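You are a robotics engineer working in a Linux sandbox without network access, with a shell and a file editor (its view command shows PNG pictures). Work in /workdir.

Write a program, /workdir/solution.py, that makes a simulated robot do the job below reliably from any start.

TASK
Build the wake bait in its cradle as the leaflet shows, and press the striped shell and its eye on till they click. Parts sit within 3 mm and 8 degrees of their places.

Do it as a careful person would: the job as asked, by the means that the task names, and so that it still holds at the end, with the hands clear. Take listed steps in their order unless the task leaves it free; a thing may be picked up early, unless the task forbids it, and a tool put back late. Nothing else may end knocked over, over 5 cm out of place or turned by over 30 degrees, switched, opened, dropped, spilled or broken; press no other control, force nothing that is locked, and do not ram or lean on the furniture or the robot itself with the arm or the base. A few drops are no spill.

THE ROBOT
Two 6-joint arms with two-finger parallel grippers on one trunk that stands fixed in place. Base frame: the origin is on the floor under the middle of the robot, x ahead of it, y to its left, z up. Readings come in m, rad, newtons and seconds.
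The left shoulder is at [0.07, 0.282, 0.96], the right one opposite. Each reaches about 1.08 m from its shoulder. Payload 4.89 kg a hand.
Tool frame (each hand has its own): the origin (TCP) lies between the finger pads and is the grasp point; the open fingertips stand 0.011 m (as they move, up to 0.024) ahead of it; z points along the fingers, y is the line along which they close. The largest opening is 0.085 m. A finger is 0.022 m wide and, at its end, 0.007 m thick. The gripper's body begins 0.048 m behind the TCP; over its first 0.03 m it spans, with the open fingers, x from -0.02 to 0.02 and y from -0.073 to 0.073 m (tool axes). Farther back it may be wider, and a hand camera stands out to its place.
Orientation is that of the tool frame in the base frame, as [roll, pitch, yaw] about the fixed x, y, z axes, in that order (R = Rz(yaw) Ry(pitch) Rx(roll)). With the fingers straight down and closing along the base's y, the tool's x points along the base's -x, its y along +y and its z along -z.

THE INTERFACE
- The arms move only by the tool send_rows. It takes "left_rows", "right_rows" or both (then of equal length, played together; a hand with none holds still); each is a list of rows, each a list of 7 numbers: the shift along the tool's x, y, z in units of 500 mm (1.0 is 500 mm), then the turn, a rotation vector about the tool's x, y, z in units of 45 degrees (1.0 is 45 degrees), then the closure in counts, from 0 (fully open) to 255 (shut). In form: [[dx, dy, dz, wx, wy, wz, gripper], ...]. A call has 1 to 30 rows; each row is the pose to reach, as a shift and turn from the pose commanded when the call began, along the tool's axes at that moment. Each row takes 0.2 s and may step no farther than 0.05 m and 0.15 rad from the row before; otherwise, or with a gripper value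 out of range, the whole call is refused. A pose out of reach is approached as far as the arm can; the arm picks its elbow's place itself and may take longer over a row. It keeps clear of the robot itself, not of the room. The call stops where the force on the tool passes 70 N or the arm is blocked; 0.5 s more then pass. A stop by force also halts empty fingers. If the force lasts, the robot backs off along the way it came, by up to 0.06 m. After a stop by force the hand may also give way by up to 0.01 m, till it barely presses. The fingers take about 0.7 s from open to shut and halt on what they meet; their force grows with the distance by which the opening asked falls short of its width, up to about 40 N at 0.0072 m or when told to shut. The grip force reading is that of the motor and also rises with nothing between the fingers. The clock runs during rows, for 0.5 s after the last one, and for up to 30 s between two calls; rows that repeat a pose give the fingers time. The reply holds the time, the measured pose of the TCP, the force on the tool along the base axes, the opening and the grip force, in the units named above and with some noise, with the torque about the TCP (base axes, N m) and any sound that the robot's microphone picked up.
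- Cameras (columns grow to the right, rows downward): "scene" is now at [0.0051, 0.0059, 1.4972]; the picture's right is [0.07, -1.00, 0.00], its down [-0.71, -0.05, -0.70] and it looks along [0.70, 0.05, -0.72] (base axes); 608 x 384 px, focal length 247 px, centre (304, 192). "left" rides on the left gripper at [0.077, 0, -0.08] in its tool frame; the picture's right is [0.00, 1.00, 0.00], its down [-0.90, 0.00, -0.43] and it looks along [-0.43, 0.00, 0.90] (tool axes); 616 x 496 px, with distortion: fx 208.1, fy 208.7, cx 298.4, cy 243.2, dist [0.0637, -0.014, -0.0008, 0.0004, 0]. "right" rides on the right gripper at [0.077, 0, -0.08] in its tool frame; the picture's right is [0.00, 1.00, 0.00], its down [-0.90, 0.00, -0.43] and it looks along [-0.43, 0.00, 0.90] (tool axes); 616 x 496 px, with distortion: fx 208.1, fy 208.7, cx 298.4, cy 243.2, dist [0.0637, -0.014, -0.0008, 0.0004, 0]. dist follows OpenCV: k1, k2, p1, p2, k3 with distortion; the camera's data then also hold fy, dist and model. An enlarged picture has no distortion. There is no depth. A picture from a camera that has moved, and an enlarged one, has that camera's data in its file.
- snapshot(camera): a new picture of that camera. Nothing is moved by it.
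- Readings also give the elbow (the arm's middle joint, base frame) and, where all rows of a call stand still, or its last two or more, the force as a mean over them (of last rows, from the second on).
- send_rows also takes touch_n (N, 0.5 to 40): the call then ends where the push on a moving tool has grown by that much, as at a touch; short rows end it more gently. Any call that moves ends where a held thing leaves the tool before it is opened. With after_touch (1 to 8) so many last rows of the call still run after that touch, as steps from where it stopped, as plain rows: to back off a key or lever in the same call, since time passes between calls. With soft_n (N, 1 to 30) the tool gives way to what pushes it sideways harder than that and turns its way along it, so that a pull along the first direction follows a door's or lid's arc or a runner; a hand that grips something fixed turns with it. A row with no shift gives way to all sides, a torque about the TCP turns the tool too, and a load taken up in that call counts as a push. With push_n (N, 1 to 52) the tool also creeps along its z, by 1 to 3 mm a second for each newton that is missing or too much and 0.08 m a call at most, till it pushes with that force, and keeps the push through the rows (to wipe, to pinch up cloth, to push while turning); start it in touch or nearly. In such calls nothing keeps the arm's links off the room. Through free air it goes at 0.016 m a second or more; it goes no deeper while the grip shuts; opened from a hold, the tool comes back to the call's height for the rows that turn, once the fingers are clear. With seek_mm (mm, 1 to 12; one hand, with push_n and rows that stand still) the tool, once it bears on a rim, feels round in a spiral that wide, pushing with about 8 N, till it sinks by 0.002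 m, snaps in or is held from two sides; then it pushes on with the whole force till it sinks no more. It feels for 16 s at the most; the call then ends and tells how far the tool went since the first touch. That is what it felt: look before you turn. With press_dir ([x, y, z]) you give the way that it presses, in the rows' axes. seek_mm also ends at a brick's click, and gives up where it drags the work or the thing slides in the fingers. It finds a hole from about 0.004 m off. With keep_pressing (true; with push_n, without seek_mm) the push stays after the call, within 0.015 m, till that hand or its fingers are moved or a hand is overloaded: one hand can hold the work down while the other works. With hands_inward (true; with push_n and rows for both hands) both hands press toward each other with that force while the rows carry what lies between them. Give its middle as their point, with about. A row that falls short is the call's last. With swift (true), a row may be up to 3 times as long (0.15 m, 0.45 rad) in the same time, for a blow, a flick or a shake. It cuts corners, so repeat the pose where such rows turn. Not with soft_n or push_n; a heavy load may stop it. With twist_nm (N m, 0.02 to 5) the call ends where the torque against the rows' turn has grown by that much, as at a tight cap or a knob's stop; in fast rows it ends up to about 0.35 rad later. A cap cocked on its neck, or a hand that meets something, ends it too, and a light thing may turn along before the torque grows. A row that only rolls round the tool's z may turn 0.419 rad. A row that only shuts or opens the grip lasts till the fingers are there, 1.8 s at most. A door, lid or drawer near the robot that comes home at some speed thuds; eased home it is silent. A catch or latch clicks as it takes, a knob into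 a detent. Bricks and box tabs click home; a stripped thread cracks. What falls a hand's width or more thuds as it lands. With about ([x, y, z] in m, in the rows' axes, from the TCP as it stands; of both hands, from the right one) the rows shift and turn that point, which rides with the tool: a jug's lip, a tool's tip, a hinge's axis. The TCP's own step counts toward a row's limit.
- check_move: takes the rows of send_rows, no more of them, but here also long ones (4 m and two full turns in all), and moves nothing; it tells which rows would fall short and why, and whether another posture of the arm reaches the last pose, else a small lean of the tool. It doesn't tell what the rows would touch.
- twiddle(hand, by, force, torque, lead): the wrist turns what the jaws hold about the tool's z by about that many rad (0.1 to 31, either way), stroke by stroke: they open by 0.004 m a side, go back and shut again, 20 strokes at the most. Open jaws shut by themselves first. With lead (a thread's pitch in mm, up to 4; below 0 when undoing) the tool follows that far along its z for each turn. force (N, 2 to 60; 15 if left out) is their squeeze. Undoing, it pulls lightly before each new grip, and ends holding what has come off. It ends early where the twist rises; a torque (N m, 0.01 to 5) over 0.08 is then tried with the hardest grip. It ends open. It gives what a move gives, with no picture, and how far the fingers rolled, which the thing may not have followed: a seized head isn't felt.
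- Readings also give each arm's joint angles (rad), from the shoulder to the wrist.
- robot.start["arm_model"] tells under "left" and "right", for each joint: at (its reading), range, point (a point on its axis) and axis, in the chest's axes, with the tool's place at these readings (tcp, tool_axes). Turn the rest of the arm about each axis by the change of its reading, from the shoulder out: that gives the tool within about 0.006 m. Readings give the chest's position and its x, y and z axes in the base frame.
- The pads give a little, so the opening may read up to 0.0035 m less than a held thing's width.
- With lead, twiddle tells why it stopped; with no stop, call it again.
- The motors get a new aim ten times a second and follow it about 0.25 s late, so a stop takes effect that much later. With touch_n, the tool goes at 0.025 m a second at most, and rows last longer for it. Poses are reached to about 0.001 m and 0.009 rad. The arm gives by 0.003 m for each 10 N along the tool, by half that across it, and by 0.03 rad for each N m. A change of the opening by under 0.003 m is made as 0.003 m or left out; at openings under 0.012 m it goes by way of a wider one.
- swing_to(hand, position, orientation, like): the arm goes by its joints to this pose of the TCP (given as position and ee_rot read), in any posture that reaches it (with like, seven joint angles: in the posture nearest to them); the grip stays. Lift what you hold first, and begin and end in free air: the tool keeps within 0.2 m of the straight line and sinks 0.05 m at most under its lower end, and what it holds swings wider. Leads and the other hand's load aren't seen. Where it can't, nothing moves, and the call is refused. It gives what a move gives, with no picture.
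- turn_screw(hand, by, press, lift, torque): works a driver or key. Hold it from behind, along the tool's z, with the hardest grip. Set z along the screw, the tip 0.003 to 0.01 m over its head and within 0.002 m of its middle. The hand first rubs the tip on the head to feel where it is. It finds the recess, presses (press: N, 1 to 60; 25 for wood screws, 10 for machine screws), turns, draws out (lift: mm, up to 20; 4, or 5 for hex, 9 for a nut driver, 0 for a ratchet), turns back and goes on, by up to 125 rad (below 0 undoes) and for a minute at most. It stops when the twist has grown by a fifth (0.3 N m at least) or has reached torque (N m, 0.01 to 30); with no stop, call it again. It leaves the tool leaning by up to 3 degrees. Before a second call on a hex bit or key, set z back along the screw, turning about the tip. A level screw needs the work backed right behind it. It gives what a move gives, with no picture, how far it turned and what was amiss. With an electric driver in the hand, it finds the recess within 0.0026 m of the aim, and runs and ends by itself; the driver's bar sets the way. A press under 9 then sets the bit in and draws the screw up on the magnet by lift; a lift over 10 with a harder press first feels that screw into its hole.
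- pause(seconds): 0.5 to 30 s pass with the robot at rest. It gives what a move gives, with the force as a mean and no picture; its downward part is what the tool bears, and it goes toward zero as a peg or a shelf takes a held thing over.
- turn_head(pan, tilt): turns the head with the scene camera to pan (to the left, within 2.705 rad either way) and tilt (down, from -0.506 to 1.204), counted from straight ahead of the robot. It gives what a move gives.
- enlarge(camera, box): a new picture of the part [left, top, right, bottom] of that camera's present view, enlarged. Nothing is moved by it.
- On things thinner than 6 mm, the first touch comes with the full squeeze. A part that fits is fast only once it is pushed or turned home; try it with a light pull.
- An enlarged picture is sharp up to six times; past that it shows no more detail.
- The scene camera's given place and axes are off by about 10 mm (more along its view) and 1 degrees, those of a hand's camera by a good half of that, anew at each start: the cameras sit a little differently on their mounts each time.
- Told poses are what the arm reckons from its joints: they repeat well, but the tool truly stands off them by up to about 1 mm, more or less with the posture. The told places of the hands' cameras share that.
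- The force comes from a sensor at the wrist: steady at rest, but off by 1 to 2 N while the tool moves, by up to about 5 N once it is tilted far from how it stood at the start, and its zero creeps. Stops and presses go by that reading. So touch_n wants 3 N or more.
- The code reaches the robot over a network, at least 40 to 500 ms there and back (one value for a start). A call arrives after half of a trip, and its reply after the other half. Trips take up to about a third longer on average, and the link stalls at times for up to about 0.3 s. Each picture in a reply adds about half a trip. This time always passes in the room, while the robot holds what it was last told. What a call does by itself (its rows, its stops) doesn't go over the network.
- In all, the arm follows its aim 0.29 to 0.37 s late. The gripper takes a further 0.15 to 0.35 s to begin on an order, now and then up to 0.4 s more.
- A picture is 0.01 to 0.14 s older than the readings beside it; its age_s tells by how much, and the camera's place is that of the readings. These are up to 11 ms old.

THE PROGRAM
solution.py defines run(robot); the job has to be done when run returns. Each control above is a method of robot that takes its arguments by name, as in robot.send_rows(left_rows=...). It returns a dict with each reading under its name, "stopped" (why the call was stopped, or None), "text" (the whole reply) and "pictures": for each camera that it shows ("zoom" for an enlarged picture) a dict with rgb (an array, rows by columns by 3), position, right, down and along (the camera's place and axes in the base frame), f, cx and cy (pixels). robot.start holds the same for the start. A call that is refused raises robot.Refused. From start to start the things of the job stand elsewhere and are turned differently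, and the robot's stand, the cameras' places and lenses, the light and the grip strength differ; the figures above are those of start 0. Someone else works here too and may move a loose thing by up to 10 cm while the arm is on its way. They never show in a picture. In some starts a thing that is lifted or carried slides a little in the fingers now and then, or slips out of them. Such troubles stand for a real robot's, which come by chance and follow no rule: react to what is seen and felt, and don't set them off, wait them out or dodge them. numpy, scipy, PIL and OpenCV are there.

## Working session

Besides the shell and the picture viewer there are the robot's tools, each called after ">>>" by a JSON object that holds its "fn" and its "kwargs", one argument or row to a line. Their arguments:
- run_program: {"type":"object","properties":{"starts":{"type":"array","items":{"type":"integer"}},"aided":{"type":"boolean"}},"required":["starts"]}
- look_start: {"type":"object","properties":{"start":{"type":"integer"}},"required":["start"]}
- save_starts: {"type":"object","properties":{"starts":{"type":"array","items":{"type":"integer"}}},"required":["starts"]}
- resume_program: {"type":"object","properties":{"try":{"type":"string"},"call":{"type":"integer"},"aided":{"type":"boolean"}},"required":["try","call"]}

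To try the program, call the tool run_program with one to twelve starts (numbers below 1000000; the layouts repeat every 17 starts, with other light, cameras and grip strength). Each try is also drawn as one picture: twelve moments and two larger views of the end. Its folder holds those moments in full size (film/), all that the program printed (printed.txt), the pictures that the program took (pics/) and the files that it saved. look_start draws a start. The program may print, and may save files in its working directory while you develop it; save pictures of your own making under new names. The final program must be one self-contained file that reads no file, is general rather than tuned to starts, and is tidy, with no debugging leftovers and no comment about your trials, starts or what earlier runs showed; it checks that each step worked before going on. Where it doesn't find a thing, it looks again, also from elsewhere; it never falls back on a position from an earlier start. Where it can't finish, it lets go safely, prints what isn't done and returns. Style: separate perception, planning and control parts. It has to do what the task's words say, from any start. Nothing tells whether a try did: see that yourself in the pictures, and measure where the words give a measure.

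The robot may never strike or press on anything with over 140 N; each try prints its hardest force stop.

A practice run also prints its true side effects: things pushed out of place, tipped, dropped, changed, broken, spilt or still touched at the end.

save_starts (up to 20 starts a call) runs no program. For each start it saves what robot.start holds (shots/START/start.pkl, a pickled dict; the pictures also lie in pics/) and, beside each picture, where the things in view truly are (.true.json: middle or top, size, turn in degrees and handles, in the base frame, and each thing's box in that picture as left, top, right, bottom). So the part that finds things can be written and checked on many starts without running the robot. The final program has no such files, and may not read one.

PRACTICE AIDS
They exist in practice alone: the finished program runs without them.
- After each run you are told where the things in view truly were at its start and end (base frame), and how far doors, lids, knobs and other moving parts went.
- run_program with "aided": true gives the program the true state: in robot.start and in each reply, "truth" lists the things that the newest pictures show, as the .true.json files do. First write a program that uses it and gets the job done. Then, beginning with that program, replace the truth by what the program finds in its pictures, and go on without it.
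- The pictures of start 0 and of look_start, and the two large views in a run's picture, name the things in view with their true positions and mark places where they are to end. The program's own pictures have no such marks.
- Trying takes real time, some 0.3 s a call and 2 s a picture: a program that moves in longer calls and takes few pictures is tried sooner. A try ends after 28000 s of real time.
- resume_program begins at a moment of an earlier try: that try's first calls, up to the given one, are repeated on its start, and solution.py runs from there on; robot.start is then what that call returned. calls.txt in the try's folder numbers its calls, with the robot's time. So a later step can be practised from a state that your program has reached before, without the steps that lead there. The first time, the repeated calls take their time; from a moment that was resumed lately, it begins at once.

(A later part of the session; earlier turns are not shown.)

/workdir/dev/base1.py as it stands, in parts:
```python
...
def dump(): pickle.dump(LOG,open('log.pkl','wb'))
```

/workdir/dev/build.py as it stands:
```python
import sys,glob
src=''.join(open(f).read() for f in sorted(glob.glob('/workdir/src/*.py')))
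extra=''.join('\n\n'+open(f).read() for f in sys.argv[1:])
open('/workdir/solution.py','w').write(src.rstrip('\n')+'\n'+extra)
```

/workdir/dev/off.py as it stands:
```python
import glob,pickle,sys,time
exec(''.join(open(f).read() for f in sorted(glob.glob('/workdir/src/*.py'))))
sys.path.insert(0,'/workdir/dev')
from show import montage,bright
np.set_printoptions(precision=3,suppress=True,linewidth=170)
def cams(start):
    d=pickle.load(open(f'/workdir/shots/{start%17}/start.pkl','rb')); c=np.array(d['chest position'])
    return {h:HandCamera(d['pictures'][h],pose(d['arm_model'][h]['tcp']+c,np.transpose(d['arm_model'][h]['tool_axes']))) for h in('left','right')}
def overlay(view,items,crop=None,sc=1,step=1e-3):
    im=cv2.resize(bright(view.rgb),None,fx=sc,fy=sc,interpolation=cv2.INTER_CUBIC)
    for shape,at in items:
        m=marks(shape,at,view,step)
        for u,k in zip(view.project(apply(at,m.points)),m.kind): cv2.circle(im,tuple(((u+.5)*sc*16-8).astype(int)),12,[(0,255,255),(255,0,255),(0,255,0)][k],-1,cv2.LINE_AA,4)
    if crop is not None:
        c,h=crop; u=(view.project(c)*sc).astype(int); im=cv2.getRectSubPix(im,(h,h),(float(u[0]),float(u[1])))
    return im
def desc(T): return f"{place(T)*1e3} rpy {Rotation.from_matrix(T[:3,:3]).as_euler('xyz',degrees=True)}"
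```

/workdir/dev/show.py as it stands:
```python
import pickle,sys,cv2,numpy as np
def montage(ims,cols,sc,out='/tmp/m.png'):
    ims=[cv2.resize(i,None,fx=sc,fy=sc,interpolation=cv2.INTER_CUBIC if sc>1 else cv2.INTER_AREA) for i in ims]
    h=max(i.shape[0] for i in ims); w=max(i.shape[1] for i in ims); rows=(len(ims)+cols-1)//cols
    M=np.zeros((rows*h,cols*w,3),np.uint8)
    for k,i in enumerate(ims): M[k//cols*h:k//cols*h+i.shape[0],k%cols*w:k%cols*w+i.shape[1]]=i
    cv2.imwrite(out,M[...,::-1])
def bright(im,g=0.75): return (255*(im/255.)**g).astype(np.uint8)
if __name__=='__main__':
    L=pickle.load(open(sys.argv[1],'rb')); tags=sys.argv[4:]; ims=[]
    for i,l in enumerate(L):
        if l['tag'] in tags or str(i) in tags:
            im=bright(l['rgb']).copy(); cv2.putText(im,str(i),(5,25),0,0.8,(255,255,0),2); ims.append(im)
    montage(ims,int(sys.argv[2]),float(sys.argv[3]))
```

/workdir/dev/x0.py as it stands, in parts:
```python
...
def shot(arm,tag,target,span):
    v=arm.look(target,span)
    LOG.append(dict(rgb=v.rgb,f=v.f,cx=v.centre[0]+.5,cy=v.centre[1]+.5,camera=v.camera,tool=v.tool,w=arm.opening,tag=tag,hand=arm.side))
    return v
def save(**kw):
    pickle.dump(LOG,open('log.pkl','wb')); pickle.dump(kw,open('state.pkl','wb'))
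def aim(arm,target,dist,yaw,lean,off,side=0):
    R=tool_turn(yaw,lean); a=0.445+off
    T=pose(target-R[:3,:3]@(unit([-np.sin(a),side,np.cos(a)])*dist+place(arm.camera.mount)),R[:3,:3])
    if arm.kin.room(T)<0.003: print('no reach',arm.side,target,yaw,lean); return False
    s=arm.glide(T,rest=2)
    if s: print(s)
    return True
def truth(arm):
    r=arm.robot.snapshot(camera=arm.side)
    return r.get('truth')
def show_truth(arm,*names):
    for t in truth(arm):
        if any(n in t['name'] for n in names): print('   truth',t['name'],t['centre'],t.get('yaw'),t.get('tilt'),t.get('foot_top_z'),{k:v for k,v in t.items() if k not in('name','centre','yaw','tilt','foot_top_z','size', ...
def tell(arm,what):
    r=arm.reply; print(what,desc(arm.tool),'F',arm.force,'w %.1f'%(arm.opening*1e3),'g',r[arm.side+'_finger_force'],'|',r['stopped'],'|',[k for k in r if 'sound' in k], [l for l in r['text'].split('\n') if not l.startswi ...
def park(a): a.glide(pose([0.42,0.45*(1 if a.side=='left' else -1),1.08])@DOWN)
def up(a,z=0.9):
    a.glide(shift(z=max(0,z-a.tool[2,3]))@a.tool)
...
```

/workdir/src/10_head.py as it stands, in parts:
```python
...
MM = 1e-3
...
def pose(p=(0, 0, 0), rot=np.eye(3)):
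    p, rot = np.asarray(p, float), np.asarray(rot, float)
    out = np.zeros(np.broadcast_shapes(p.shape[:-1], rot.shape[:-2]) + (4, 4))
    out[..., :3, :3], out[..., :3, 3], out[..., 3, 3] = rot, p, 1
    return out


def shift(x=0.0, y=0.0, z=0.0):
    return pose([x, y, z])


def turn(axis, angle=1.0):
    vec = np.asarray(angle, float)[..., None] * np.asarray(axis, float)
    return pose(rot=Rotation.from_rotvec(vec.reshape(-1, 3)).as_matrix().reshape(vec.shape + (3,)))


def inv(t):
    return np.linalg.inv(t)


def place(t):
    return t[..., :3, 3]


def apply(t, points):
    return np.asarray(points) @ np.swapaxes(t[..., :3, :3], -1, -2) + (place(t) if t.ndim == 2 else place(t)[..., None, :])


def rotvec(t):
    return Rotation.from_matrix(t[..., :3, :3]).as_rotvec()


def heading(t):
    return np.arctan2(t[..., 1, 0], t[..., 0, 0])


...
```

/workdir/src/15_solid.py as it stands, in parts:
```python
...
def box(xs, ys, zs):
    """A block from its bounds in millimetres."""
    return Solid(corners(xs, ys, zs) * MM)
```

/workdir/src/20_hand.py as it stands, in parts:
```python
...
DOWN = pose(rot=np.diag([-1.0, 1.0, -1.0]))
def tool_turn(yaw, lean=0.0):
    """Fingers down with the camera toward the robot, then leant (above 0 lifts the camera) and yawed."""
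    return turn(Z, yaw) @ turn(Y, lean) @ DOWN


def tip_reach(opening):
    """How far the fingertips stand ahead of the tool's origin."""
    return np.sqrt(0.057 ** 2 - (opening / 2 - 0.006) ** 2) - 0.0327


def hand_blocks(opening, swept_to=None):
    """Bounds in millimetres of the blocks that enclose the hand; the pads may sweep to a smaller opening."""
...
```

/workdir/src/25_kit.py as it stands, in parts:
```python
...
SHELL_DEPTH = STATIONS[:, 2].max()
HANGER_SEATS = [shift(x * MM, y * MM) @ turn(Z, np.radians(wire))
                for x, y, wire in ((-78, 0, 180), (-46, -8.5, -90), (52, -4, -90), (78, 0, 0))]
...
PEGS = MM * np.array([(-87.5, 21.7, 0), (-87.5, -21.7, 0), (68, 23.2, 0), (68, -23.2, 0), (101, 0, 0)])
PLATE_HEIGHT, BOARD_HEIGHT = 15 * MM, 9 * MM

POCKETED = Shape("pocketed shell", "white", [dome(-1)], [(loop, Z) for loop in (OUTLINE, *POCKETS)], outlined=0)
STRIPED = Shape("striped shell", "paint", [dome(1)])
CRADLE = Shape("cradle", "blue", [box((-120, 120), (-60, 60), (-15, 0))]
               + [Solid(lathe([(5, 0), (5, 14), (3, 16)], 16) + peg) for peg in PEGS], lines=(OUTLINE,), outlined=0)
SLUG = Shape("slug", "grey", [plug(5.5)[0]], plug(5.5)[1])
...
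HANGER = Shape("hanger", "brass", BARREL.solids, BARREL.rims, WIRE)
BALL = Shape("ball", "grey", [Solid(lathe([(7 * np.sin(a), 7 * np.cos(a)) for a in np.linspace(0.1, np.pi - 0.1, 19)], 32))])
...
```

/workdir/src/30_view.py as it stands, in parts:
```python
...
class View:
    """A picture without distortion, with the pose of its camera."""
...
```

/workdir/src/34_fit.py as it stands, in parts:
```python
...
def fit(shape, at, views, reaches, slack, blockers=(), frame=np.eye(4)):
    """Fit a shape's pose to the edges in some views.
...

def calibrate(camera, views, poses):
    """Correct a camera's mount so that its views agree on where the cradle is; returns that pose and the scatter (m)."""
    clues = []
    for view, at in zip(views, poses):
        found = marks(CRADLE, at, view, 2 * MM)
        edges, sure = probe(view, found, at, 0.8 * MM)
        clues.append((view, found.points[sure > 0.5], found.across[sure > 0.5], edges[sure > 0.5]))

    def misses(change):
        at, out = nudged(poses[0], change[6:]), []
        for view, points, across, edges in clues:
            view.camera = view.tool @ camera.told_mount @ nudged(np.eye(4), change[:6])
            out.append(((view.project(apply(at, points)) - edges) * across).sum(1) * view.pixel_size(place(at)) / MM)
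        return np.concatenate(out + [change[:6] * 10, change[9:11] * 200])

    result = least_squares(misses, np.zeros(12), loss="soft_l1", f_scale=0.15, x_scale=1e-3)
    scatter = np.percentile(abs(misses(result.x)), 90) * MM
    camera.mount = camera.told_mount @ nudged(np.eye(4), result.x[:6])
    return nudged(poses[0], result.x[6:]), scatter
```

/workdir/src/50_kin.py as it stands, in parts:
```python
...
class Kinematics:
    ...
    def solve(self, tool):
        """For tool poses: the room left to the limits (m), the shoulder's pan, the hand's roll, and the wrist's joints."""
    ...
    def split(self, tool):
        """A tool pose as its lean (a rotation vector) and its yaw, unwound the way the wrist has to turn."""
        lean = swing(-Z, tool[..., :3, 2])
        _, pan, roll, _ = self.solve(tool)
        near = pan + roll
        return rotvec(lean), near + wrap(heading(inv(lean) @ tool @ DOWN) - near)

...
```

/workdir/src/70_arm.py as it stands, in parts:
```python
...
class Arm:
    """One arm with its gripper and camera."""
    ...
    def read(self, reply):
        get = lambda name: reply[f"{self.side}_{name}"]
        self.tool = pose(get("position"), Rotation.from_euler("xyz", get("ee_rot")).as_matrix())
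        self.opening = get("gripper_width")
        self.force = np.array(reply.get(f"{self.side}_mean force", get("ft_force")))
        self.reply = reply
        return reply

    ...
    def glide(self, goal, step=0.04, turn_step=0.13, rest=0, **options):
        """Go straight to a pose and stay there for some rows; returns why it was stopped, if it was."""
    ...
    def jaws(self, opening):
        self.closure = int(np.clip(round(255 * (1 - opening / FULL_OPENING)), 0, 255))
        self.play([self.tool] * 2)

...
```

```bash
cd /workdir && python3 - <<'E'
import re
p='src/34_fit.py'; s=open(p).read()
s=s.replace('''def calibrate(camera, views, poses):
    """Correct a camera's mount so that its views agree on where the cradle is; returns that pose and the scatter (m)."""''','''def calibrate(camera, views, poses, height):
    """Correct a camera's mount so that its views agree on the cradle, whose plate was felt at the given height.

    Returns the cradle's pose and the scatter that is left.
    """''')
s=s.replace("return np.concatenate(out + [change[:6] * 10, change[9:11] * 200])","return np.concatenate(out + [change[:6] * 10, np.tile([*(100 * at[2, :2]), (at[2, 3] - height) / MM], 200)])")
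open(p,'w').write(s)
p='src/25_kit.py'; s=open(p).read()
s=s.replace("PLATE_HEIGHT, BOARD_HEIGHT = 15 * MM, 9 * MM","PLATE_HEIGHT, BOARD_HEIGHT = 16 * MM, 8.5 * MM").replace("(-60, 60), (-15, 0))","(-60, 60), (-16, 0))").replace("[(5, 0), (5, 14), (3, 16)]","[(5, 0), (5, 13), (3, 15)]")
open(p,'w').write(s)
E
cat >> dev/off.py <<'E'

def loadlog(run):
    L=pickle.load(open(f'/workdir/runs/{run}/log.pkl','rb')); V=[]
    for l in L:
        v=View(l,l['camera'],[(box(*b),l['tool']) for b in hand_blocks(l['w']) if b[2][1]>-80],l['tool']); v.tag=l['tag']; v.hand=l['hand']; v.w=l['w']; V.append(v)
    return V
E
python3 - <<'E'
exec(open('/workdir/dev/off.py').read())
V=loadlog('008_start1'); cs=cams(1); C0=shift(0.736,0.025,0.764)@turn(Z,-np.pi/2); st=pickle.load(open('/workdir/runs/008_start1/state.pkl','rb'))
for h,z in(('left',0.76415),('right',0.7639)):
    vs=[v for v in V if v.hand==h]
    P=[fit(CRADLE,C0,[v],(12,6,3,1.5,0.8),(20,20,20,3,3,10)).pose for v in vs]
    t=time.time();C,sc=calibrate(cs[h],vs,P,z); print(desc(C),sc,desc(inv(cs[h].told_mount)@cs[h].mount),time.time()-t)
    for v in vs: print('  ',desc(fit(CRADLE,C,[v],(1.5,0.8),(20,20,20,3,3,10)).pose))
    st['m'+h[0].upper()]=cs[h].mount; st['Cs'][h]=C
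pickle.dump(st,open('/workdir/dev/state1.pkl','wb'))
E
```

```text
[736.154  24.45  764.211] rpy [  0.      0.006 -89.907] 0.00028877425805986037 [ 0.937 -0.346  2.982] rpy [-0.327  0.467  0.008] 0.0973212718963623
   [736.303  24.511 763.979] rpy [  0.163   0.197 -89.792]
   [736.661  24.374 764.115] rpy [  0.248   0.093 -89.705]
   [736.019  24.94  764.203] rpy [  0.16    0.207 -89.911]
   [736.093  24.029 763.416] rpy [  0.063   0.554 -89.855]
   [736.333  23.949 763.627] rpy [ -0.351   0.372 -89.974]
   [736.028  24.185 763.888] rpy [ -0.116   0.078 -89.896]
[736.521  24.934 763.914] rpy [  0.002  -0.002 -90.111] 0.0001175654631979228 [ 3.267 -3.357  9.333] rpy [ 0.049 -0.231  0.377] 0.1261732578277588
   [736.499  24.712 763.92 ] rpy [  0.008   0.129 -90.028]
   [736.621  24.766 763.876] rpy [  0.043   0.139 -89.93 ]
   [736.537  25.016 764.255] rpy [ -0.111  -0.104 -90.03 ]
   [736.512  24.586 763.642] rpy [ -0.014   0.336 -90.133]
   [736.513  25.12  763.886] rpy [  0.038   0.058 -90.139]
   [736.494  24.945 763.62 ] rpy [  0.48   -0.036 -90.105]
```

```bash
cd /workdir && python3 - <<'E'
exec(open('/workdir/dev/off.py').read())
V=loadlog('008_start1'); cs=cams(1); C0=shift(0.736,0.025,0.764)@turn(Z,-np.pi/2); st=pickle.load(open('/workdir/runs/008_start1/state.pkl','rb'))
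_ls=least_squares
def least_squares(f,x,**k):
    for it in range(15):
        r=f(x); J=np.stack([(f(x+1e-6*e)-r)/1e-6 for e in np.eye(len(x))],1); w=1/np.sqrt(1+(r/0.15)**2)
        x=x-np.linalg.solve(J.T@(J*w[:,None]),J.T@(r*w))
    r0=_ls(f,0*x,**k); print(r0.status,r0.nfev,r0.cost,(0.15**2*(np.sqrt(1+(f(x)/.15)**2)-1)).sum(),len(r)); r0.x=x; return r0
for h,z in(('left',0.76415),('right',0.7639)):
    vs=[v for v in V if v.hand==h]
    P=[fit(CRADLE,C0,[v],(12,6,3,1.5,0.8),(20,20,20,3,3,10)).pose for v in vs]
    t=time.time();C,sc=calibrate(cs[h],vs,P,z); print(desc(C),sc,desc(inv(cs[h].told_mount)@cs[h].mount),time.time()-t)
    for v in vs: print('  ',desc(fit(CRADLE,C,[v],(1.5,0.8),(20,20,20,3,3,10)).pose))
E
```

```text
2 14 16.681593814175415 16.681596732706847 1827
[736.154  24.45  764.211] rpy [  0.      0.006 -89.907] 0.0002886062637277351 [ 0.937 -0.347  2.982] rpy [-0.328  0.467  0.009] 0.17139530181884766
   [736.303  24.512 763.979] rpy [  0.164   0.197 -89.792]
   [736.661  24.374 764.115] rpy [  0.248   0.093 -89.705]
   [736.019  24.94  764.202] rpy [  0.159   0.208 -89.911]
   [736.093  24.028 763.416] rpy [  0.063   0.554 -89.855]
   [736.333  23.949 763.626] rpy [ -0.35    0.373 -89.974]
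   [736.028  24.185 763.888] rpy [ -0.116   0.078 -89.896]
2 21 4.160971910547138 4.16097191054722 1829
[736.521  24.934 763.914] rpy [  0.002  -0.002 -90.111] 0.00011756547421112924 [ 3.267 -3.357  9.333] rpy [ 0.049 -0.231  0.377] 0.21416044235229492
   [736.499  24.712 763.92 ] rpy [  0.008   0.129 -90.028]
   [736.621  24.766 763.876] rpy [  0.043   0.139 -89.93 ]
   [736.537  25.016 764.255] rpy [ -0.111  -0.104 -90.03 ]
   [736.512  24.586 763.642] rpy [ -0.014   0.336 -90.133]
   [736.513  25.12  763.886] rpy [  0.038   0.058 -90.139]
   [736.494  24.945 763.62 ] rpy [  0.48   -0.036 -90.105]
```

```bash
cd /workdir && cat >> dev/x0.py <<'E'
_play=Arm.play
def play(self,poses,**o):
    s=_play(self,poses,**o)
    e=inv(self.tool)@poses[-1]
    if not s and not o and (np.linalg.norm(place(e))>0.005 or np.linalg.norm(rotvec(e))>0.03): print('SHORT',desc(e),self.reply['text'][:300]); return 'short'
    return s
Arm.play=play
def setup(robot,path='/workdir/dev/state1.pkl'):
    st=pickle.load(open(path,'rb')); now=robot.start; robot.start=st['start']
    L,R=Arm(robot,'left'),Arm(robot,'right'); L.camera.mount,R.camera.mount=st['mL'],st['mR']
    if 'left_position' not in now: now=robot.pause(seconds=0.5)
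    for a in(L,R): a.read(now); a.closure=st.get('closure',{}).get(a.side,0)
    return L,R,st
def locate(a,shape,g,views,span,slack=(5,5,5,5,5,5),reaches=(4,2,1,0.6)):
    V=[shot(a,shape.name,place(g),span) for v in views if aim(a,place(g),*v)]
    f=fit(shape,g,V,reaches,slack); print('locate',shape.name,desc(f.pose),'%.2f'%f.support); return f.pose
def held(a,shape,g,span,slack=(2,1,2,2,4,2)):
    a.play([a.tool]*2); v=shot(a,'held '+shape.name,place(a.tool@g),span)
    f=fit(shape,v.tool@g,[v],(2,1,0.6),slack,frame=a.tool); h=inv(v.tool)@f.pose; print('held',shape.name,desc(h),'| was',desc(g),'%.2f'%f.support); return h
def goto(a,T,h=0.06):
    up(a,T[2,3]+h); a.glide(shift(z=max(h,a.tool[2,3]-T[2,3]))@T); 
E
cat > dev/x2.py <<'E'
def run(robot):
    L,R,st=setup(robot); park(L);park(R); a=L; C=st['Cs']['left']
    g=shift(0.891,0.155,0.766)@turn(Z,np.radians(-88))
    S=locate(a,POCKETED,g,[(0.22,0,-0.1,-0.2),(0.22,0,-0.3,0.1),(0.22,1.2,0,-0.2)],0.22)
    T=pose(apply(S,[-0.01,0,0])*[1,1,0]+[0,0,0.7485+0.004+tip_reach(0.053)])@tool_turn(heading(S)+np.pi)
    a.jaws(0.068); goto(a,T); a.glide(T,step=0.02,rest=2); tell(a,'at grasp'); a.jaws(0.047); tell(a,'shut')
    h=inv(a.tool)@S; a.glide(shift(z=0.05)@a.tool,step=0.02); tell(a,'lifted'); h=held(a,POCKETED,h,0.22)
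    goal=C@shift(z=SHELL_DEPTH); T=goal@inv(h); goto(a,T); a.glide(shift(z=0.02)@T,rest=2); tell(a,'above'); h=held(a,POCKETED,h,0.22)
    v=shot(a,'over',place(C),0.26); f=fit(CRADLE,C,[v],(1.5,0.8),(2,2,2,1,1,1),[(POCKETED.solids[0],a.tool@h)]); print('cradle',desc(f.pose),f.support)
    T=goal@inv(h); a.glide(shift(z=0.005)@T,step=0.005,rest=2); tell(a,'near')
    a.glide(shift(z=-0.004)@T,step=0.001,touch_n=4); tell(a,'touch'); print(desc(inv(goal)@a.tool@h))
    show_truth(a,'pocketed')
    a.jaws(0.066); tell(a,'open'); up(a); show_truth(a,'pocketed','cradle')
    S=locate(a,POCKETED,goal,[(0.2,0,-0.1,-0.2),(0.2,0,-0.45,0.1),(0.2,1.2,0,-0.2)],0.24); print('in cradle',desc(inv(C)@S))
    st['S']=S; st['closure']={x.side:x.closure for x in(L,R)}; save(**st)
E
python3 dev/build.py dev/x0.py dev/x2.py
```

```text
(no output)
```

>>> {"fn": "run_program", "kwargs": {
  "starts": [1],
  "aided": true
}}

```text
start 1: the program ran to its end; ended at 56 s after 34 calls; force stops 0; side effects: none; picture: runs/009_start1/film.png
truly, at the start (base frame, m): lure cradle middle [0.736, 0.025, 0.764], turned -90.0 degrees; pocketed lure shell middle [0.891, 0.155, 0.758], turned -88.0 degrees; ballast slug middle [0.682, 0.314, 0.749], turned 82.0 degrees; rattle ball middle [0.671, 0.205, 0.767], turned -90.0 degrees; ballast slug middle [0.645, -0.021, 0.758], turned 158.0 degrees; rattle ball middle [0.721, 0.205, 0.767], turned -90.0 degrees; ballast slug middle [0.669, 0.239, 0.758], turned -146.0 degrees; rattle ball middle [0.771, 0.205, 0.767], turned -90.0 degrees; hook hanger middle [0.885, -0.222, 0.758], turned 86.0 degrees; hook hanger middle [0.819, -0.038, 0.758], turned 95.0 degrees; hook hanger middle [0.832, 0.052, 0.758], turned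 130.0 degrees; hook hanger middle [0.635, -0.213, 0.758], turned 25.0 degrees; diving lip middle [0.73, -0.22, 0.768], turned -90.0 degrees; striped lure shell middle [0.891, -0.085, 0.758], turned -92.0 degrees; lure eye middle [0.778, -0.183, 0.756], turned 37.0 degrees; teal t-shirt middle [0.776, 0.464, 0.779], its own corners (two of the hem, then the upper outer ends) [[0.771, 0.383, 0.746], [0.753, 0.459, 0.745], [0.874, 0.48, 0.745], [0.703, 0.403, 0.747]], the middle of its top edge [0.829, 0.555, 0.746], 17% lying open
truly, at the end (base frame, m): lure cradle middle [0.736, 0.025, 0.764], turned -90.0 degrees; pocketed lure shell middle [0.903, 0.207, 0.758], turned -89.0 degrees; ballast slug middle [0.682, 0.314, 0.749], turned 82.0 degrees; rattle ball middle [0.671, 0.205, 0.767], turned -90.0 degrees; ballast slug middle [0.645, -0.021, 0.758], turned 158.0 degrees; rattle ball middle [0.721, 0.205, 0.767], turned -90.0 degrees; ballast slug middle [0.669, 0.239, 0.758], turned -146.0 degrees; rattle ball middle [0.771, 0.205, 0.767], turned -90.0 degrees; hook hanger middle [0.885, -0.222, 0.758], turned 86.0 degrees; hook hanger middle [0.819, -0.038, 0.758], turned 95.0 degrees; hook hanger middle [0.832, 0.052, 0.758], turned 130.0 degrees; hook hanger middle [0.635, -0.213, 0.758], turned 25.0 degrees; striped lure shell middle [0.891, -0.085, 0.758], turned -92.0 degrees; wake bait kit board middle [0.796, 0.025, 0.752], turned -90.0 degrees; wake bait leaflet middle [1.143, 0.068, 0.873], turned -84.0 degrees; shallow basket middle [0.786, 0.455, 0.78], turned 0.0 degrees
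hell [891.65 154.41 765.42] rpy [ -0.81  -0.   -87.93] 0.97
SHORT [-1.3   2.63  6.05] rpy [-1.47 -0.12 -0.19] clock: 23.4
left_position: [0.8938, 0.1632, 0.7791]
left_ee_rot: [-3.116, -0.002, -1.538]
left_ft_force: [2.0, -0.7, 11.0]
left_mean force: [1.92, -0.86, 10.92]
left_ft_torque: [0.12, -0.52, -0.02]
left_gripper_width: 0.0696
left_finger_force: 4.5
left_joint angles: [0.145, 1.129, 0.0, 0.761, 1.916,
at grasp [893.8 163.2 779.1] rpy [-178.53   -0.11  -88.12] F [ 1.92 -0.86 10.92] w 69.6 g 4.5 | None | [] ["left joints allow a turn about the tool's z of: [4.712, -1.222]"]
shut [891.3 163.5 774.5] rpy [-179.91   -0.4   -88.18] F [ 0.02 -0.45  7.71] w 49.2 g 1.0 | stopped in row 2 (left hand): the held thing left the tool; the commanded pose is now the measured one | [] ["left joints allow a turn about the tool's z of: [4.712, -1.222]", 'stopped in row 2 (left hand): the held thing left the tool; the commanded pose is now the measured one']
lifted [891.3 163.4 823.6] rpy [179.97  -0.4  -88.18] F [-1.  -0.1 -0.6] w 46.8 g 0.1 | None | [] ["left joints allow a turn about the tool's z of: [4.712, -1.222]"]
held pocketed shell [8.91 0.19 9.54] rpy [178.56   0.59  -0.23] | was [ 9.03 -0.04  9.14] rpy [179.1   -0.4   -0.25] 0.13
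above [736.3  33.5 811.8] rpy [-178.36    0.63  -90.13] F [-0.28 -0.04 -1.12] w 46.8 g 0.0 | None | [] ["left joints allow a turn about the tool's z of: [4.887, -1.047]"]
held pocketed shell [8.77 0.25 9.78] rpy [178.58   0.59  -0.32] | was [8.91 0.19 9.54] rpy [178.56   0.59  -0.23] 0.11
cradle [736.15  24.45 764.21] rpy [  0.     0.01 -89.91] 0.0
near [736.4  32.7 796.3] rpy [-178.88    0.69  -90.18] F [ 0.11  0.19 -0.08] w 46.8 g 0.0 | None | [] ["left joints allow a turn about the tool's z of: [4.887, -1.047]"]
touch [736.3  32.6 786.9] rpy [-178.48    0.69  -90.18] F [-0.1  0.   0.3] w 46.8 g 0.0 | None | [] ["left joints allow a turn about the tool's z of: [4.887, -1.047]"]
[ 0.5   0.13 -4.7 ] rpy [0.11 0.08 0.03]
   truth pocketed lure shell [0.903, 0.207, 0.758] -89.0 2 [0.748, 0.767] {}
open [736.4  32.6 787. ] rpy [-178.48    0.69  -90.13] F [-0.13  0.03  0.34] w 66.0 g 0.0 | None | [] ["left joints allow a turn about the tool's z of: [4.887, -1.047]"]
   truth lure cradle [0.736, 0.025, 0.764] -90.0 0 [0.749, 0.78] {}
   truth pocketed lure shell [0.903, 0.207, 0.758] -89.0 2 [0.748, 0.767] {}
locate pocketed shell [736.11  24.47 782.27] rpy [ -0.51   0.45 -90.21] 0.17
in cradle [-0.02 -0.05 18.06] rpy [-0.51  0.44 -0.31]
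```

```bash
cd /workdir && cat runs/009_start1/calls.txt | tr '\n' ';'; head -3 runs/009_start1/printed.txt; python3 dev/show.py runs/009_start1/log.pkl 3 0.6 0 1 2 3 4 5
```

```text
1 2.4 s send_rows;2 5.0 s send_rows;3 9.3 s send_rows;4 9.6 s enlarge;5 11.6 s send_rows;6 11.9 s enlarge;7 15.7 s send_rows;8 16.0 s enlarge;9 18.0 s send_rows;10 19.0 s send_rows;11 20.7 s send_rows;12 23.4 s send_rows;13 26.4 s send_rows;14 27.9 s send_rows;15 29.2 s send_rows;16 29.4 s enlarge;17 30.7 s send_rows;18 32.8 s send_rows;19 34.2 s send_rows;20 35.5 s send_rows;21 35.8 s enlarge;22 36.2 s enlarge;23 38.5 s send_rows;24 41.1 s send_rows;25 41.4 s snapshot;26 43.4 s send_rows;27 44.9 s send_rows;28 45.1 s snapshot;29 49.1 s send_rows;30 49.4 s enlarge;31 51.5 s send_rows;32 51.7 s enlarge;33 55.7 s send_rows;34 56.0 s enlarge;locate pocketed shell [891.65 154.41 765.42] rpy [ -0.81  -0.   -87.93] 0.97
SHORT [-1.3   2.63  6.05] rpy [-1.47 -0.12 -0.19] clock: 23.4
left_position: [0.8938, 0.1632, 0.7791]
```

View /tmp/m.png

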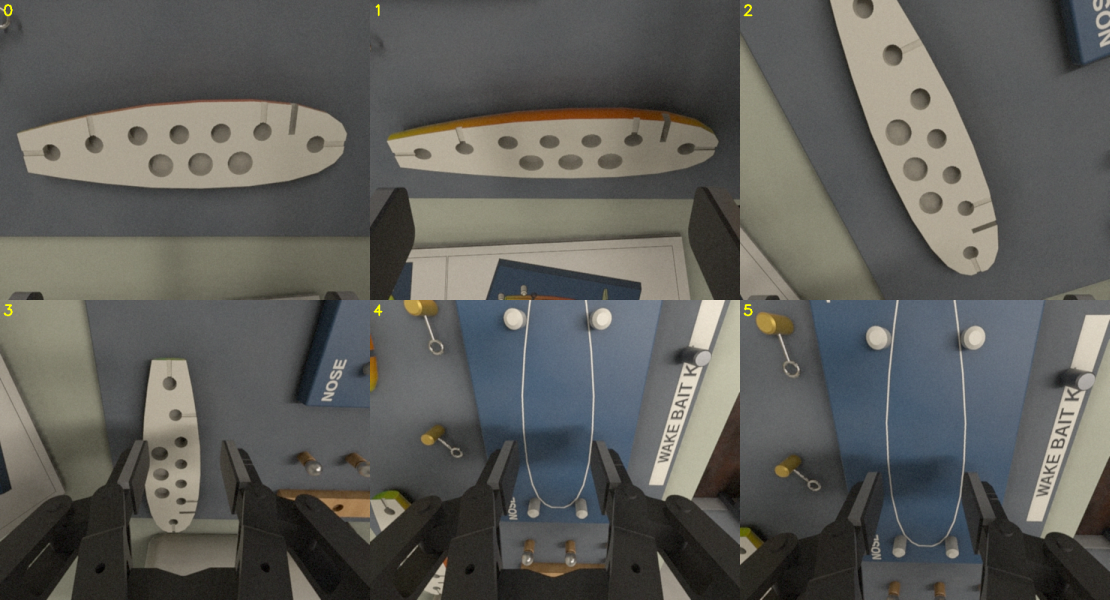

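```bash
cd /workdir && cat > dev/x2.py <<'E'
def run(robot):
    L,R,st=setup(robot); park(L);park(R); a=L; C=st['Cs']['left']
    g=shift(0.891,0.155,0.766)@turn(Z,np.radians(-88))
    T=pose(apply(g,[-0.01,0,0])*[1,1,0]+[0,0,0.7485+0.004+tip_reach(0.053)])@tool_turn(heading(g)+np.pi)
    for h in(0.25,0.2,0.15,0.12,0.1,0.08,0.06,0.045):
        a.glide(shift(z=h)@T); t=[t for t in truth(a) if 'pocketed' in t['name']][0]; print(h,t['centre'],a.reply['clock'])
    g=shift(*t['centre'][:2],0.766)@turn(Z,np.radians(t['yaw']))
    S=locate(a,POCKETED,g,[(0.22,0,-0.1,-0.2),(0.22,0,-0.3,0.1),(0.22,1.2,0,-0.2)],0.22)
    T=pose(apply(S,[-0.01,0,0])*[1,1,0]+[0,0,0.7485+0.004+tip_reach(0.053)])@tool_turn(heading(S)+np.pi)
    a.jaws(0.068); goto(a,T); a.glide(T,step=0.02,rest=2); tell(a,'at grasp'); a.jaws(0.047); tell(a,'shut')
    h=inv(a.tool)@S; a.glide(shift(z=0.05)@a.tool,step=0.02); tell(a,'lifted'); h=held(a,POCKETED,h,0.16)
    goal=C@shift(z=SHELL_DEPTH); T=goal@inv(h); goto(a,T); a.glide(shift(z=0.02)@T,rest=2); tell(a,'above'); h=held(a,POCKETED,h,0.16)
    T=goal@inv(h); a.glide(shift(z=0.005)@T,step=0.005,rest=2); tell(a,'near')
    a.glide(shift(z=-0.004)@T,step=0.001,touch_n=4); tell(a,'touch'); print(desc(inv(goal)@a.tool@h))
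    show_truth(a,'pocketed')
    a.jaws(0.066); tell(a,'open'); up(a); show_truth(a,'pocketed','cradle')
    S=locate(a,POCKETED,goal,[(0.2,0,-0.1,-0.2),(0.2,0,-0.45,0.1),(0.2,1.2,0,-0.2)],0.24); print('in cradle',desc(inv(C)@S))
    st['S']=S; st['closure']={x.side:x.closure for x in(L,R)}; save(**st)
E
python3 - <<'E'
p='/workdir/dev/x0.py'; s=open(p).read()
s=s.replace("""'|',r['stopped'],'|',[k for k in r if 'sound' in k], [l for l in r['text'].split('\\n') if not l.startswith(('left_','right_','clock','chest','head'))][:4])""","""'|',[l for l in r['text'].split('\\n') if not l.startswith(('left_','right_','clock','chest','head','left joints','right joints'))][:4],[k for k in r if 'sound' in k])""")
open(p,'w').write(s)
E
python3 dev/build.py dev/x0.py dev/x2.py
```

```text
(no output)
```

>>> {"fn": "run_program", "kwargs": {
  "starts": [1],
  "aided": true
}}

```text
start 1: the program ran to its end; ended at 73 s after 49 calls; force stops 0; side effects: none; picture: runs/010_start1/film.png
truly, at the start (base frame, m): lure cradle middle [0.736, 0.025, 0.764], turned -90.0 degrees; pocketed lure shell middle [0.891, 0.155, 0.758], turned -88.0 degrees; ballast slug middle [0.682, 0.314, 0.749], turned 82.0 degrees; rattle ball middle [0.671, 0.205, 0.767], turned -90.0 degrees; ballast slug middle [0.645, -0.021, 0.758], turned 158.0 degrees; rattle ball middle [0.721, 0.205, 0.767], turned -90.0 degrees; ballast slug middle [0.669, 0.239, 0.758], turned -146.0 degrees; rattle ball middle [0.771, 0.205, 0.767], turned -90.0 degrees; hook hanger middle [0.885, -0.222, 0.758], turned 86.0 degrees; hook hanger middle [0.819, -0.038, 0.758], turned 95.0 degrees; hook hanger middle [0.832, 0.052, 0.758], turned 130.0 degrees; hook hanger middle [0.635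, -0.213, 0.758], turned 25.0 degrees; diving lip middle [0.73, -0.22, 0.768], turned -90.0 degrees; striped lure shell middle [0.891, -0.085, 0.758], turned -92.0 degrees; lure eye middle [0.778, -0.183, 0.756], turned 37.0 degrees; teal t-shirt middle [0.776, 0.464, 0.779], its own corners (two of the hem, then the upper outer ends) [[0.771, 0.383, 0.746], [0.753, 0.459, 0.745], [0.874, 0.48, 0.745], [0.703, 0.403, 0.747]], the middle of its top edge [0.829, 0.555, 0.746], 17% lying open
truly, at the end (base frame, m): lure cradle middle [0.736, 0.025, 0.764], turned -90.0 degrees; pocketed lure shell middle [0.737, 0.025, 0.774], turned -90.0 degrees; ballast slug middle [0.682, 0.314, 0.749], turned 82.0 degrees; rattle ball middle [0.671, 0.205, 0.767], turned -90.0 degrees; ballast slug middle [0.645, -0.021, 0.758], turned 158.0 degrees; rattle ball middle [0.721, 0.205, 0.767], turned -90.0 degrees; ballast slug middle [0.669, 0.239, 0.758], turned -146.0 degrees; rattle ball middle [0.771, 0.205, 0.767], turned -90.0 degrees; hook hanger middle [0.885, -0.222, 0.758], turned 86.0 degrees; hook hanger middle [0.819, -0.038, 0.758], turned 95.0 degrees; hook hanger middle [0.832, 0.052, 0.758], turned 130.0 degrees; hook hanger middle [0.635, -0.213, 0.758], turned 25.0 degrees; striped lure shell middle [0.891, -0.085, 0.758], turned -92.0 degrees; wake bait kit board middle [0.796, 0.025, 0.752], turned -90.0 degrees; wake bait leaflet middle [1.143, 0.068, 0.873], turned -84.0 degrees; shallow basket middle [0.786, 0.455, 0.78], turned 0.0 degrees
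0.25 [0.891, 0.155, 0.758] 9.7
0.2 [0.891, 0.155, 0.758] 12.2
0.15 [0.891, 0.155, 0.758] 13.9
0.12 [0.891, 0.155, 0.758] 15.4
0.1 [0.891, 0.155, 0.758] 16.9
0.08 [0.891, 0.155, 0.758] 18.6
0.06 [0.891, 0.155, 0.758] 20.2
0.045 [0.891, 0.155, 0.758] 21.9
locate pocketed shell [891.56 154.23 765.85] rpy [ -0.96  -0.05 -87.94] 0.92
at grasp [891.3 163.9 773.1] rpy [179.79  -0.29 -88.29] F [-0.01 -0.16 -0.6 ] w 68.4 g 0.1 | [] []
shut [891.3 163.9 773.1] rpy [179.79  -0.29 -88.29] F [-0.01 -0.13 -0.44] w 52.4 g 25.4 | [] []
lifted [891.  164.2 823.1] rpy [179.68  -0.23 -88.29] F [-0.3  0.5 -1.1] w 52.4 g 25.2 | [] []
held pocketed shell [9.91 0.08 7.89] rpy [179.26  -0.45  -0.26] | was [9.64 0.   7.29] rpy [179.24  -0.24  -0.36] 0.97
above [736.3  33.6 809.3] rpy [-178.88   -0.8   -90.41] F [ 0.04 -0.12 -1.27] w 52.4 g 25.0 | [] []
held pocketed shell [9.94 0.08 7.81] rpy [179.24  -0.47  -0.24] | was [9.91 0.08 7.89] rpy [179.26  -0.45  -0.26] 0.96
near [736.2  34.7 794.5] rpy [-179.39   -0.29  -89.9 ] F [-0.44  0.28 -0.74] w 52.4 g 24.7 | [] []
touch [736.4  34.5 789.4] rpy [-179.39   -0.29  -89.9 ] F [-0.9  0.   0.8] w 52.4 g 24.3 | ["stopped in row 10 (left hand): the force on the tool changed by as much as was asked; the commanded pose now lies on the row's line, as far along as the tool got"] []
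[-0.07  0.27 -0.07] rpy [-0.16  0.17  0.26]
   truth pocketed lure shell [0.737, 0.025, 0.774] -90.0 0 [0.765, 0.783] {}
open [736.4  34.5 789.4] rpy [-179.39   -0.29  -89.9 ] F [-0.94  0.02  0.37] w 66.4 g 0.0 | [] []
   truth lure cradle [0.736, 0.025, 0.764] -90.0 0 [0.749, 0.78] {}
   truth pocketed lure shell [0.737, 0.025, 0.774] -90.0 1 [0.765, 0.783] {}
locate pocketed shell [737.47  24.7  781.48] rpy [ -0.12   0.03 -89.68] 0.92
in cradle [-0.24  1.32 17.27] rpy [-0.12  0.02  0.22]
```

```bash
cd /workdir && cat >> dev/x0.py <<'E'
def settle(a,T,n=3):
    for i in range(n):
        e=inv(T)@a.tool
        if np.linalg.norm(place(e))<0.0002 and np.linalg.norm(rotvec(e))<0.004: break
        a.glide(T,rest=1)
    print('   settle',i,desc(inv(T)@a.tool))
def shell_now(a,S,at,others=()):
    v=shot(a,'shell',apply(S,at),0.11)
    f=fit(POCKETED,S,[v],(2,1,0.6),(2,2,1,2,1,1),others,frame=S); print('shell',desc(inv(S)@f.pose),'%.2f'%f.support); return f.pose
def insert(a,shape,P,grip,seat,S,width,yaws,wide=10,span=0.06,depth=-0.003,off=(0,0)):
    T=pose(place(P))@shift(z=grip+tip_reach(width))@tool_turn(yaws)
    a.jaws(width+wide*MM); goto(a,T); a.glide(shift(z=0.025)@T,step=0.02,rest=1); settle(a,shift(z=0.025)@T)
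    v=shot(a,'last',place(P),0.06); f=fit(shape,P,[v],(2,1,0.6),(2,2,.3,.3,.3,5)); print('last look',desc(inv(P)@f.pose),f.support)
    a.glide(T,step=0.008,rest=2); tell(a,'at grasp'); a.jaws(width-0.005); tell(a,'shut')
    h=inv(a.tool)@P; a.glide(shift(z=0.04)@a.tool,step=0.02); h=held(a,shape,h,span)
    if seat is None: return h
    if shape in(SLUG,BALL):
        g=S@seat; g=pose(place(g),(S@turn(Z,np.pi/2 if shape is BALL else 0)@turn(Z,np.pi)@DOWN@h)[:3,:3]); seat=inv(S)@g
    T=S@seat@inv(h); goto(a,T); a.glide(shift(z=0.014)@T,rest=2); h=held(a,shape,h,span)
    S=shell_now(a,S,place(seat),[(shape.solids[0],a.tool@h)])
    T=shift(*off)@S@seat@inv(h); a.glide(shift(z=0.011)@T,step=0.005,rest=1); settle(a,shift(z=0.011)@T); f0=a.force
    a.glide(shift(z=depth)@T,step=0.001,touch_n=4); tell(a,'touch'); print(desc(inv(S@seat)@a.tool@h),a.force-f0)
    a.jaws(width+0.004); up(a,0.87)
    S=shell_now(a,S,place(seat),[(shape.solids[0],S@seat)])
    v=shot(a,'placed',place(S@seat),0.06); f=fit(shape,S@seat,[v],(2,1,0.6),(.3,.3,3,1,1,5),frame=S); print('placed',desc(inv(S@seat)@f.pose),f.support)
    return S
def hanger_at(a,c,yaw,views):
    V=[shot(a,'hanger',c,0.08) for v in views if aim(a,c,*v)]
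    F=[fit(HANGER,pose(c)@turn(Z,np.radians(yaw+k))@shift(-0.012),V,(3,1.5,0.8,0.5),(3,3,2,2,2,5)) for k in(0,180)]
    print([(desc(f.pose),f.support) for f in F]); return max(F,key=lambda f:f.support).pose
E
cat > dev/x3.py <<'E'
def run(robot):
    L,R,st=setup(robot,'/workdir/runs/010_start1/state.pkl'); a=L; S=st['S']
    for c,yaw,seat,off in(((0.832,0.052,0.7575),130,HANGER_SEATS[0],(0,0)),((0.819,-0.038,0.7575),95,HANGER_SEATS[1],(0.001,0))):
        up(a); P=hanger_at(a,np.array(c),yaw,[(0.18,0,-0.1,-0.3),(0.18,0,-0.3,0.1,0.3)])
        S=insert(a,HANGER,P,0.002,seat,S,0.01,heading(P)+np.pi,off=off); show_truth(a,'pocketed','hanger')
    st['S']=S; st['closure']={x.side:x.closure for x in(L,R)}; save(**st)
E
python3 dev/build.py dev/x0.py dev/x3.py
```

```text
(no output)
```

>>> {"fn": "resume_program", "kwargs": {
  "try": "010_start1",
  "call": 49,
  "aided": true
}}

```text
start 1: the program ran to its end; ended at 166 s after 68 calls; force stops 0; side effects: none; picture: runs/011_start1/film.png
truly, at the start (base frame, m): lure cradle middle [0.736, 0.025, 0.764], turned -90.0 degrees; pocketed lure shell middle [0.891, 0.155, 0.758], turned -88.0 degrees; ballast slug middle [0.682, 0.314, 0.749], turned 82.0 degrees; rattle ball middle [0.671, 0.205, 0.767], turned -90.0 degrees; ballast slug middle [0.645, -0.021, 0.758], turned 158.0 degrees; rattle ball middle [0.721, 0.205, 0.767], turned -90.0 degrees; ballast slug middle [0.669, 0.239, 0.758], turned -146.0 degrees; rattle ball middle [0.771, 0.205, 0.767], turned -90.0 degrees; hook hanger middle [0.885, -0.222, 0.758], turned 86.0 degrees; hook hanger middle [0.819, -0.038, 0.758], turned 95.0 degrees; hook hanger middle [0.832, 0.052, 0.758], turned 130.0 degrees; hook hanger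 middle [0.635, -0.213, 0.758], turned 25.0 degrees; diving lip middle [0.73, -0.22, 0.768], turned -90.0 degrees; striped lure shell middle [0.891, -0.085, 0.758], turned -92.0 degrees; lure eye middle [0.778, -0.183, 0.756], turned 37.0 degrees; teal t-shirt middle [0.776, 0.464, 0.779], its own corners (two of the hem, then the upper outer ends) [[0.771, 0.383, 0.746], [0.753, 0.459, 0.745], [0.874, 0.48, 0.745], [0.703, 0.403, 0.747]], the middle of its top edge [0.829, 0.555, 0.746], 17% lying open
truly, at the end (base frame, m): lure cradle middle [0.736, 0.025, 0.764], turned -90.0 degrees; pocketed lure shell middle [0.737, 0.025, 0.774], turned -90.0 degrees; ballast slug middle [0.682, 0.314, 0.749], turned 82.0 degrees; rattle ball middle [0.671, 0.205, 0.767], turned -90.0 degrees; ballast slug middle [0.645, -0.021, 0.758], turned 158.0 degrees; rattle ball middle [0.721, 0.205, 0.767], turned -90.0 degrees; ballast slug middle [0.669, 0.239, 0.758], turned -146.0 degrees; rattle ball middle [0.771, 0.205, 0.767], turned -90.0 degrees; hook hanger middle [0.885, -0.222, 0.758], turned 86.0 degrees; hook hanger middle [0.716, 0.071, 0.782], turned -178.0 degrees; hook hanger middle [0.736, 0.115, 0.782], turned 90.0 degrees; hook hanger middle [0.635, -0.213, 0.758], turned 25.0 degrees; striped lure shell middle [0.891, -0.085, 0.758], turned -92.0 degrees; lure eye middle [0.778, -0.183, 0.756], turned 37.0 degrees; wake bait kit board middle [0.796, 0.025, 0.752], turned -90.0 degrees; shallow basket middle [0.786, 0.455, 0.78], turned 0.0 degrees
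1] 0.47
held hanger [ 0.48 -0.4  26.91] rpy [-179.61   -0.75   -2.08] | was [ 0.21 -0.48 27.11] rpy [-179.84   -0.09   -0.65] 0.52
shell [-0.63  0.13  0.1 ] rpy [-0.19 -0.03 -0.08] 0.84
   settle 2 [ 0.21 -0.13  0.19] rpy [ 0.15 -0.24 -0.25]
touch [737.1 102.5 806.5] rpy [179.68  -0.92  87.89] F [-0.6  0.7  1.5] w 10.0 g 27.0 | [] []
[ 0.1   0.38 -1.98] rpy [-0.27 -0.16 -0.27] [-0.4  0.9  2.1]
shell [0.32 0.33 0.23] rpy [-0.47  0.23 -0.08] 0.98
placed [-0.06  0.41  0.07] rpy [-0.13 -0.15  0.26] 0.6305930942489307
   truth pocketed lure shell [0.737, 0.025, 0.774] -90.0 1 [0.765, 0.783] {}
   truth hook hanger [0.885, -0.222, 0.758] 86.0 0 [0.749, 0.767] {}
   truth hook hanger [0.819, -0.038, 0.758] 95.0 0 [0.749, 0.767] {}
   truth hook hanger [0.737, 0.115, 0.782] 89.0 1 [0.773, 0.791] {}
   truth hook hanger [0.635, -0.213, 0.758] 25.0 0 [0.749, 0.767] {}
[('[820.09 -50.63 756.85] rpy [ 0.54 -0.72 95.4 ]', 0.7657691951463914), ('[817.66 -26.46 757.69] rpy [  0.15   0.75 -84.54]', 0.25848943844666905)]
   settle 2 [-0.06 -0.1   0.34] rpy [-0.02  0.17  0.18]
last look [ 0.73  0.06 -0.04] rpy [-0.02  0.03  0.56] 0.7573694548603518
at grasp [820.  -50.6 783.4] rpy [-179.98   -0.11   95.74] F [0.16 0.53 0.09] w 19.6 g 0.0 | [] []
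shut [820.  -50.6 783.5] rpy [-179.98   -0.11   95.74] F [0.09 0.55 0.16] w 10.0 g 25.7 | [] []
held hanger [-0.05 -0.07 26.84] rpy [-178.7    -0.9     0.39] | was [-0.1   0.1  26.65] rpy [-179.48    0.61    0.34] 0.58
held hanger [ 0.11 -0.08 26.66] rpy [-178.65   -0.62    0.57] | was [-0.05 -0.07 26.84] rpy [-178.7    -0.9     0.39] 0.54
shell [ 0.15 -0.83 -0.72] rpy [ 0.26 -0.2   0.04] 0.92
   settle 2 [-0.44  0.52  0.24] rpy [ 0.6  -0.38  0.39]
touch [729.7  71.  816.4] rpy [ 178.88   -0.69 -179.51] F [-0.4 -0.1 -0.1] w 10.0 g 26.9 | ["stopped in row 6 (left hand): the force on the tool changed by as much as was asked; the commanded pose now lies on the row's line, as far along as the tool got"] []
[-0.76 -0.62  8.56] rpy [ 0.26  0.43 -0.28] [-0.5 -0.1  0.4]
shell [ 0.14 -0.49  0.03] rpy [ 2.77  0.1  -0.03] 0.95
placed [-0.05  0.07 -0.07] rpy [ 0.01 -0.09  1.57] 0.42583341210983644
   truth pocketed lure shell [0.737, 0.025, 0.774] -90.0 2 [0.764, 0.783] {}
   truth hook hanger [0.885, -0.222, 0.758] 86.0 0 [0.749, 0.767] {}
   truth hook hanger [0.716, 0.071, 0.782] -178.0 2 [0.772, 0.791] {}
   truth hook hanger [0.736, 0.115, 0.782] 90.0 2 [0.773, 0.792] {}
   truth hook hanger [0.635, -0.213, 0.758] 25.0 0 [0.749, 0.767] {}
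```

```bash
cd /workdir && head -12 runs/011_start1/printed.txt; python3 dev/show.py runs/011_start1/log.pkl 4 0.6 2 3 4 5 6 7 10 11 12 13 14 15
```

```text
[('[839.82  42.45 757.12] rpy [ -0.   -1.  130.3]', 0.7001822126149617), ('[824.26  60.67 757.78] rpy [  0.26  -0.06 -49.8 ]', 0.2791739779453997)]
   settle 2 [ 0.34 -0.   -0.09] rpy [-0.32  0.29  0.01]
last look [ 0.07 -0.36 -0.06] rpy [ 0.   -0.    0.51] 0.690890380368093
at grasp [840.6  42.8 783.6] rpy [-179.91    0.11  130.29] F [-0.23 -0.12 -0.28] w 20.4 g 0.0 | [] []
shut [840.6  42.8 783.7] rpy [-179.91    0.11  130.29] F [-0.43 -0.04 -0.21] w 10.0 g 27.7 | [] []
held hanger [ 0.21 -0.48 27.11] rpy [-179.84   -0.09   -0.65] | was [ 0.29 -0.78 26.58] rpy [179.9    1.11  -0.01] 0.47
held hanger [ 0.48 -0.4  26.91] rpy [-179.61   -0.75   -2.08] | was [ 0.21 -0.48 27.11] rpy [-179.84   -0.09   -0.65] 0.52
shell [-0.63  0.13  0.1 ] rpy [-0.19 -0.03 -0.08] 0.84
   settle 2 [ 0.21 -0.13  0.19] rpy [ 0.15 -0.24 -0.25]
touch [737.1 102.5 806.5] rpy [179.68  -0.92  87.89] F [-0.6  0.7  1.5] w 10.0 g 27.0 | [] []
[ 0.1   0.38 -1.98] rpy [-0.27 -0.16 -0.27] [-0.4  0.9  2.1]
shell [0.32 0.33 0.23] rpy [-0.47  0.23 -0.08] 0.98
```

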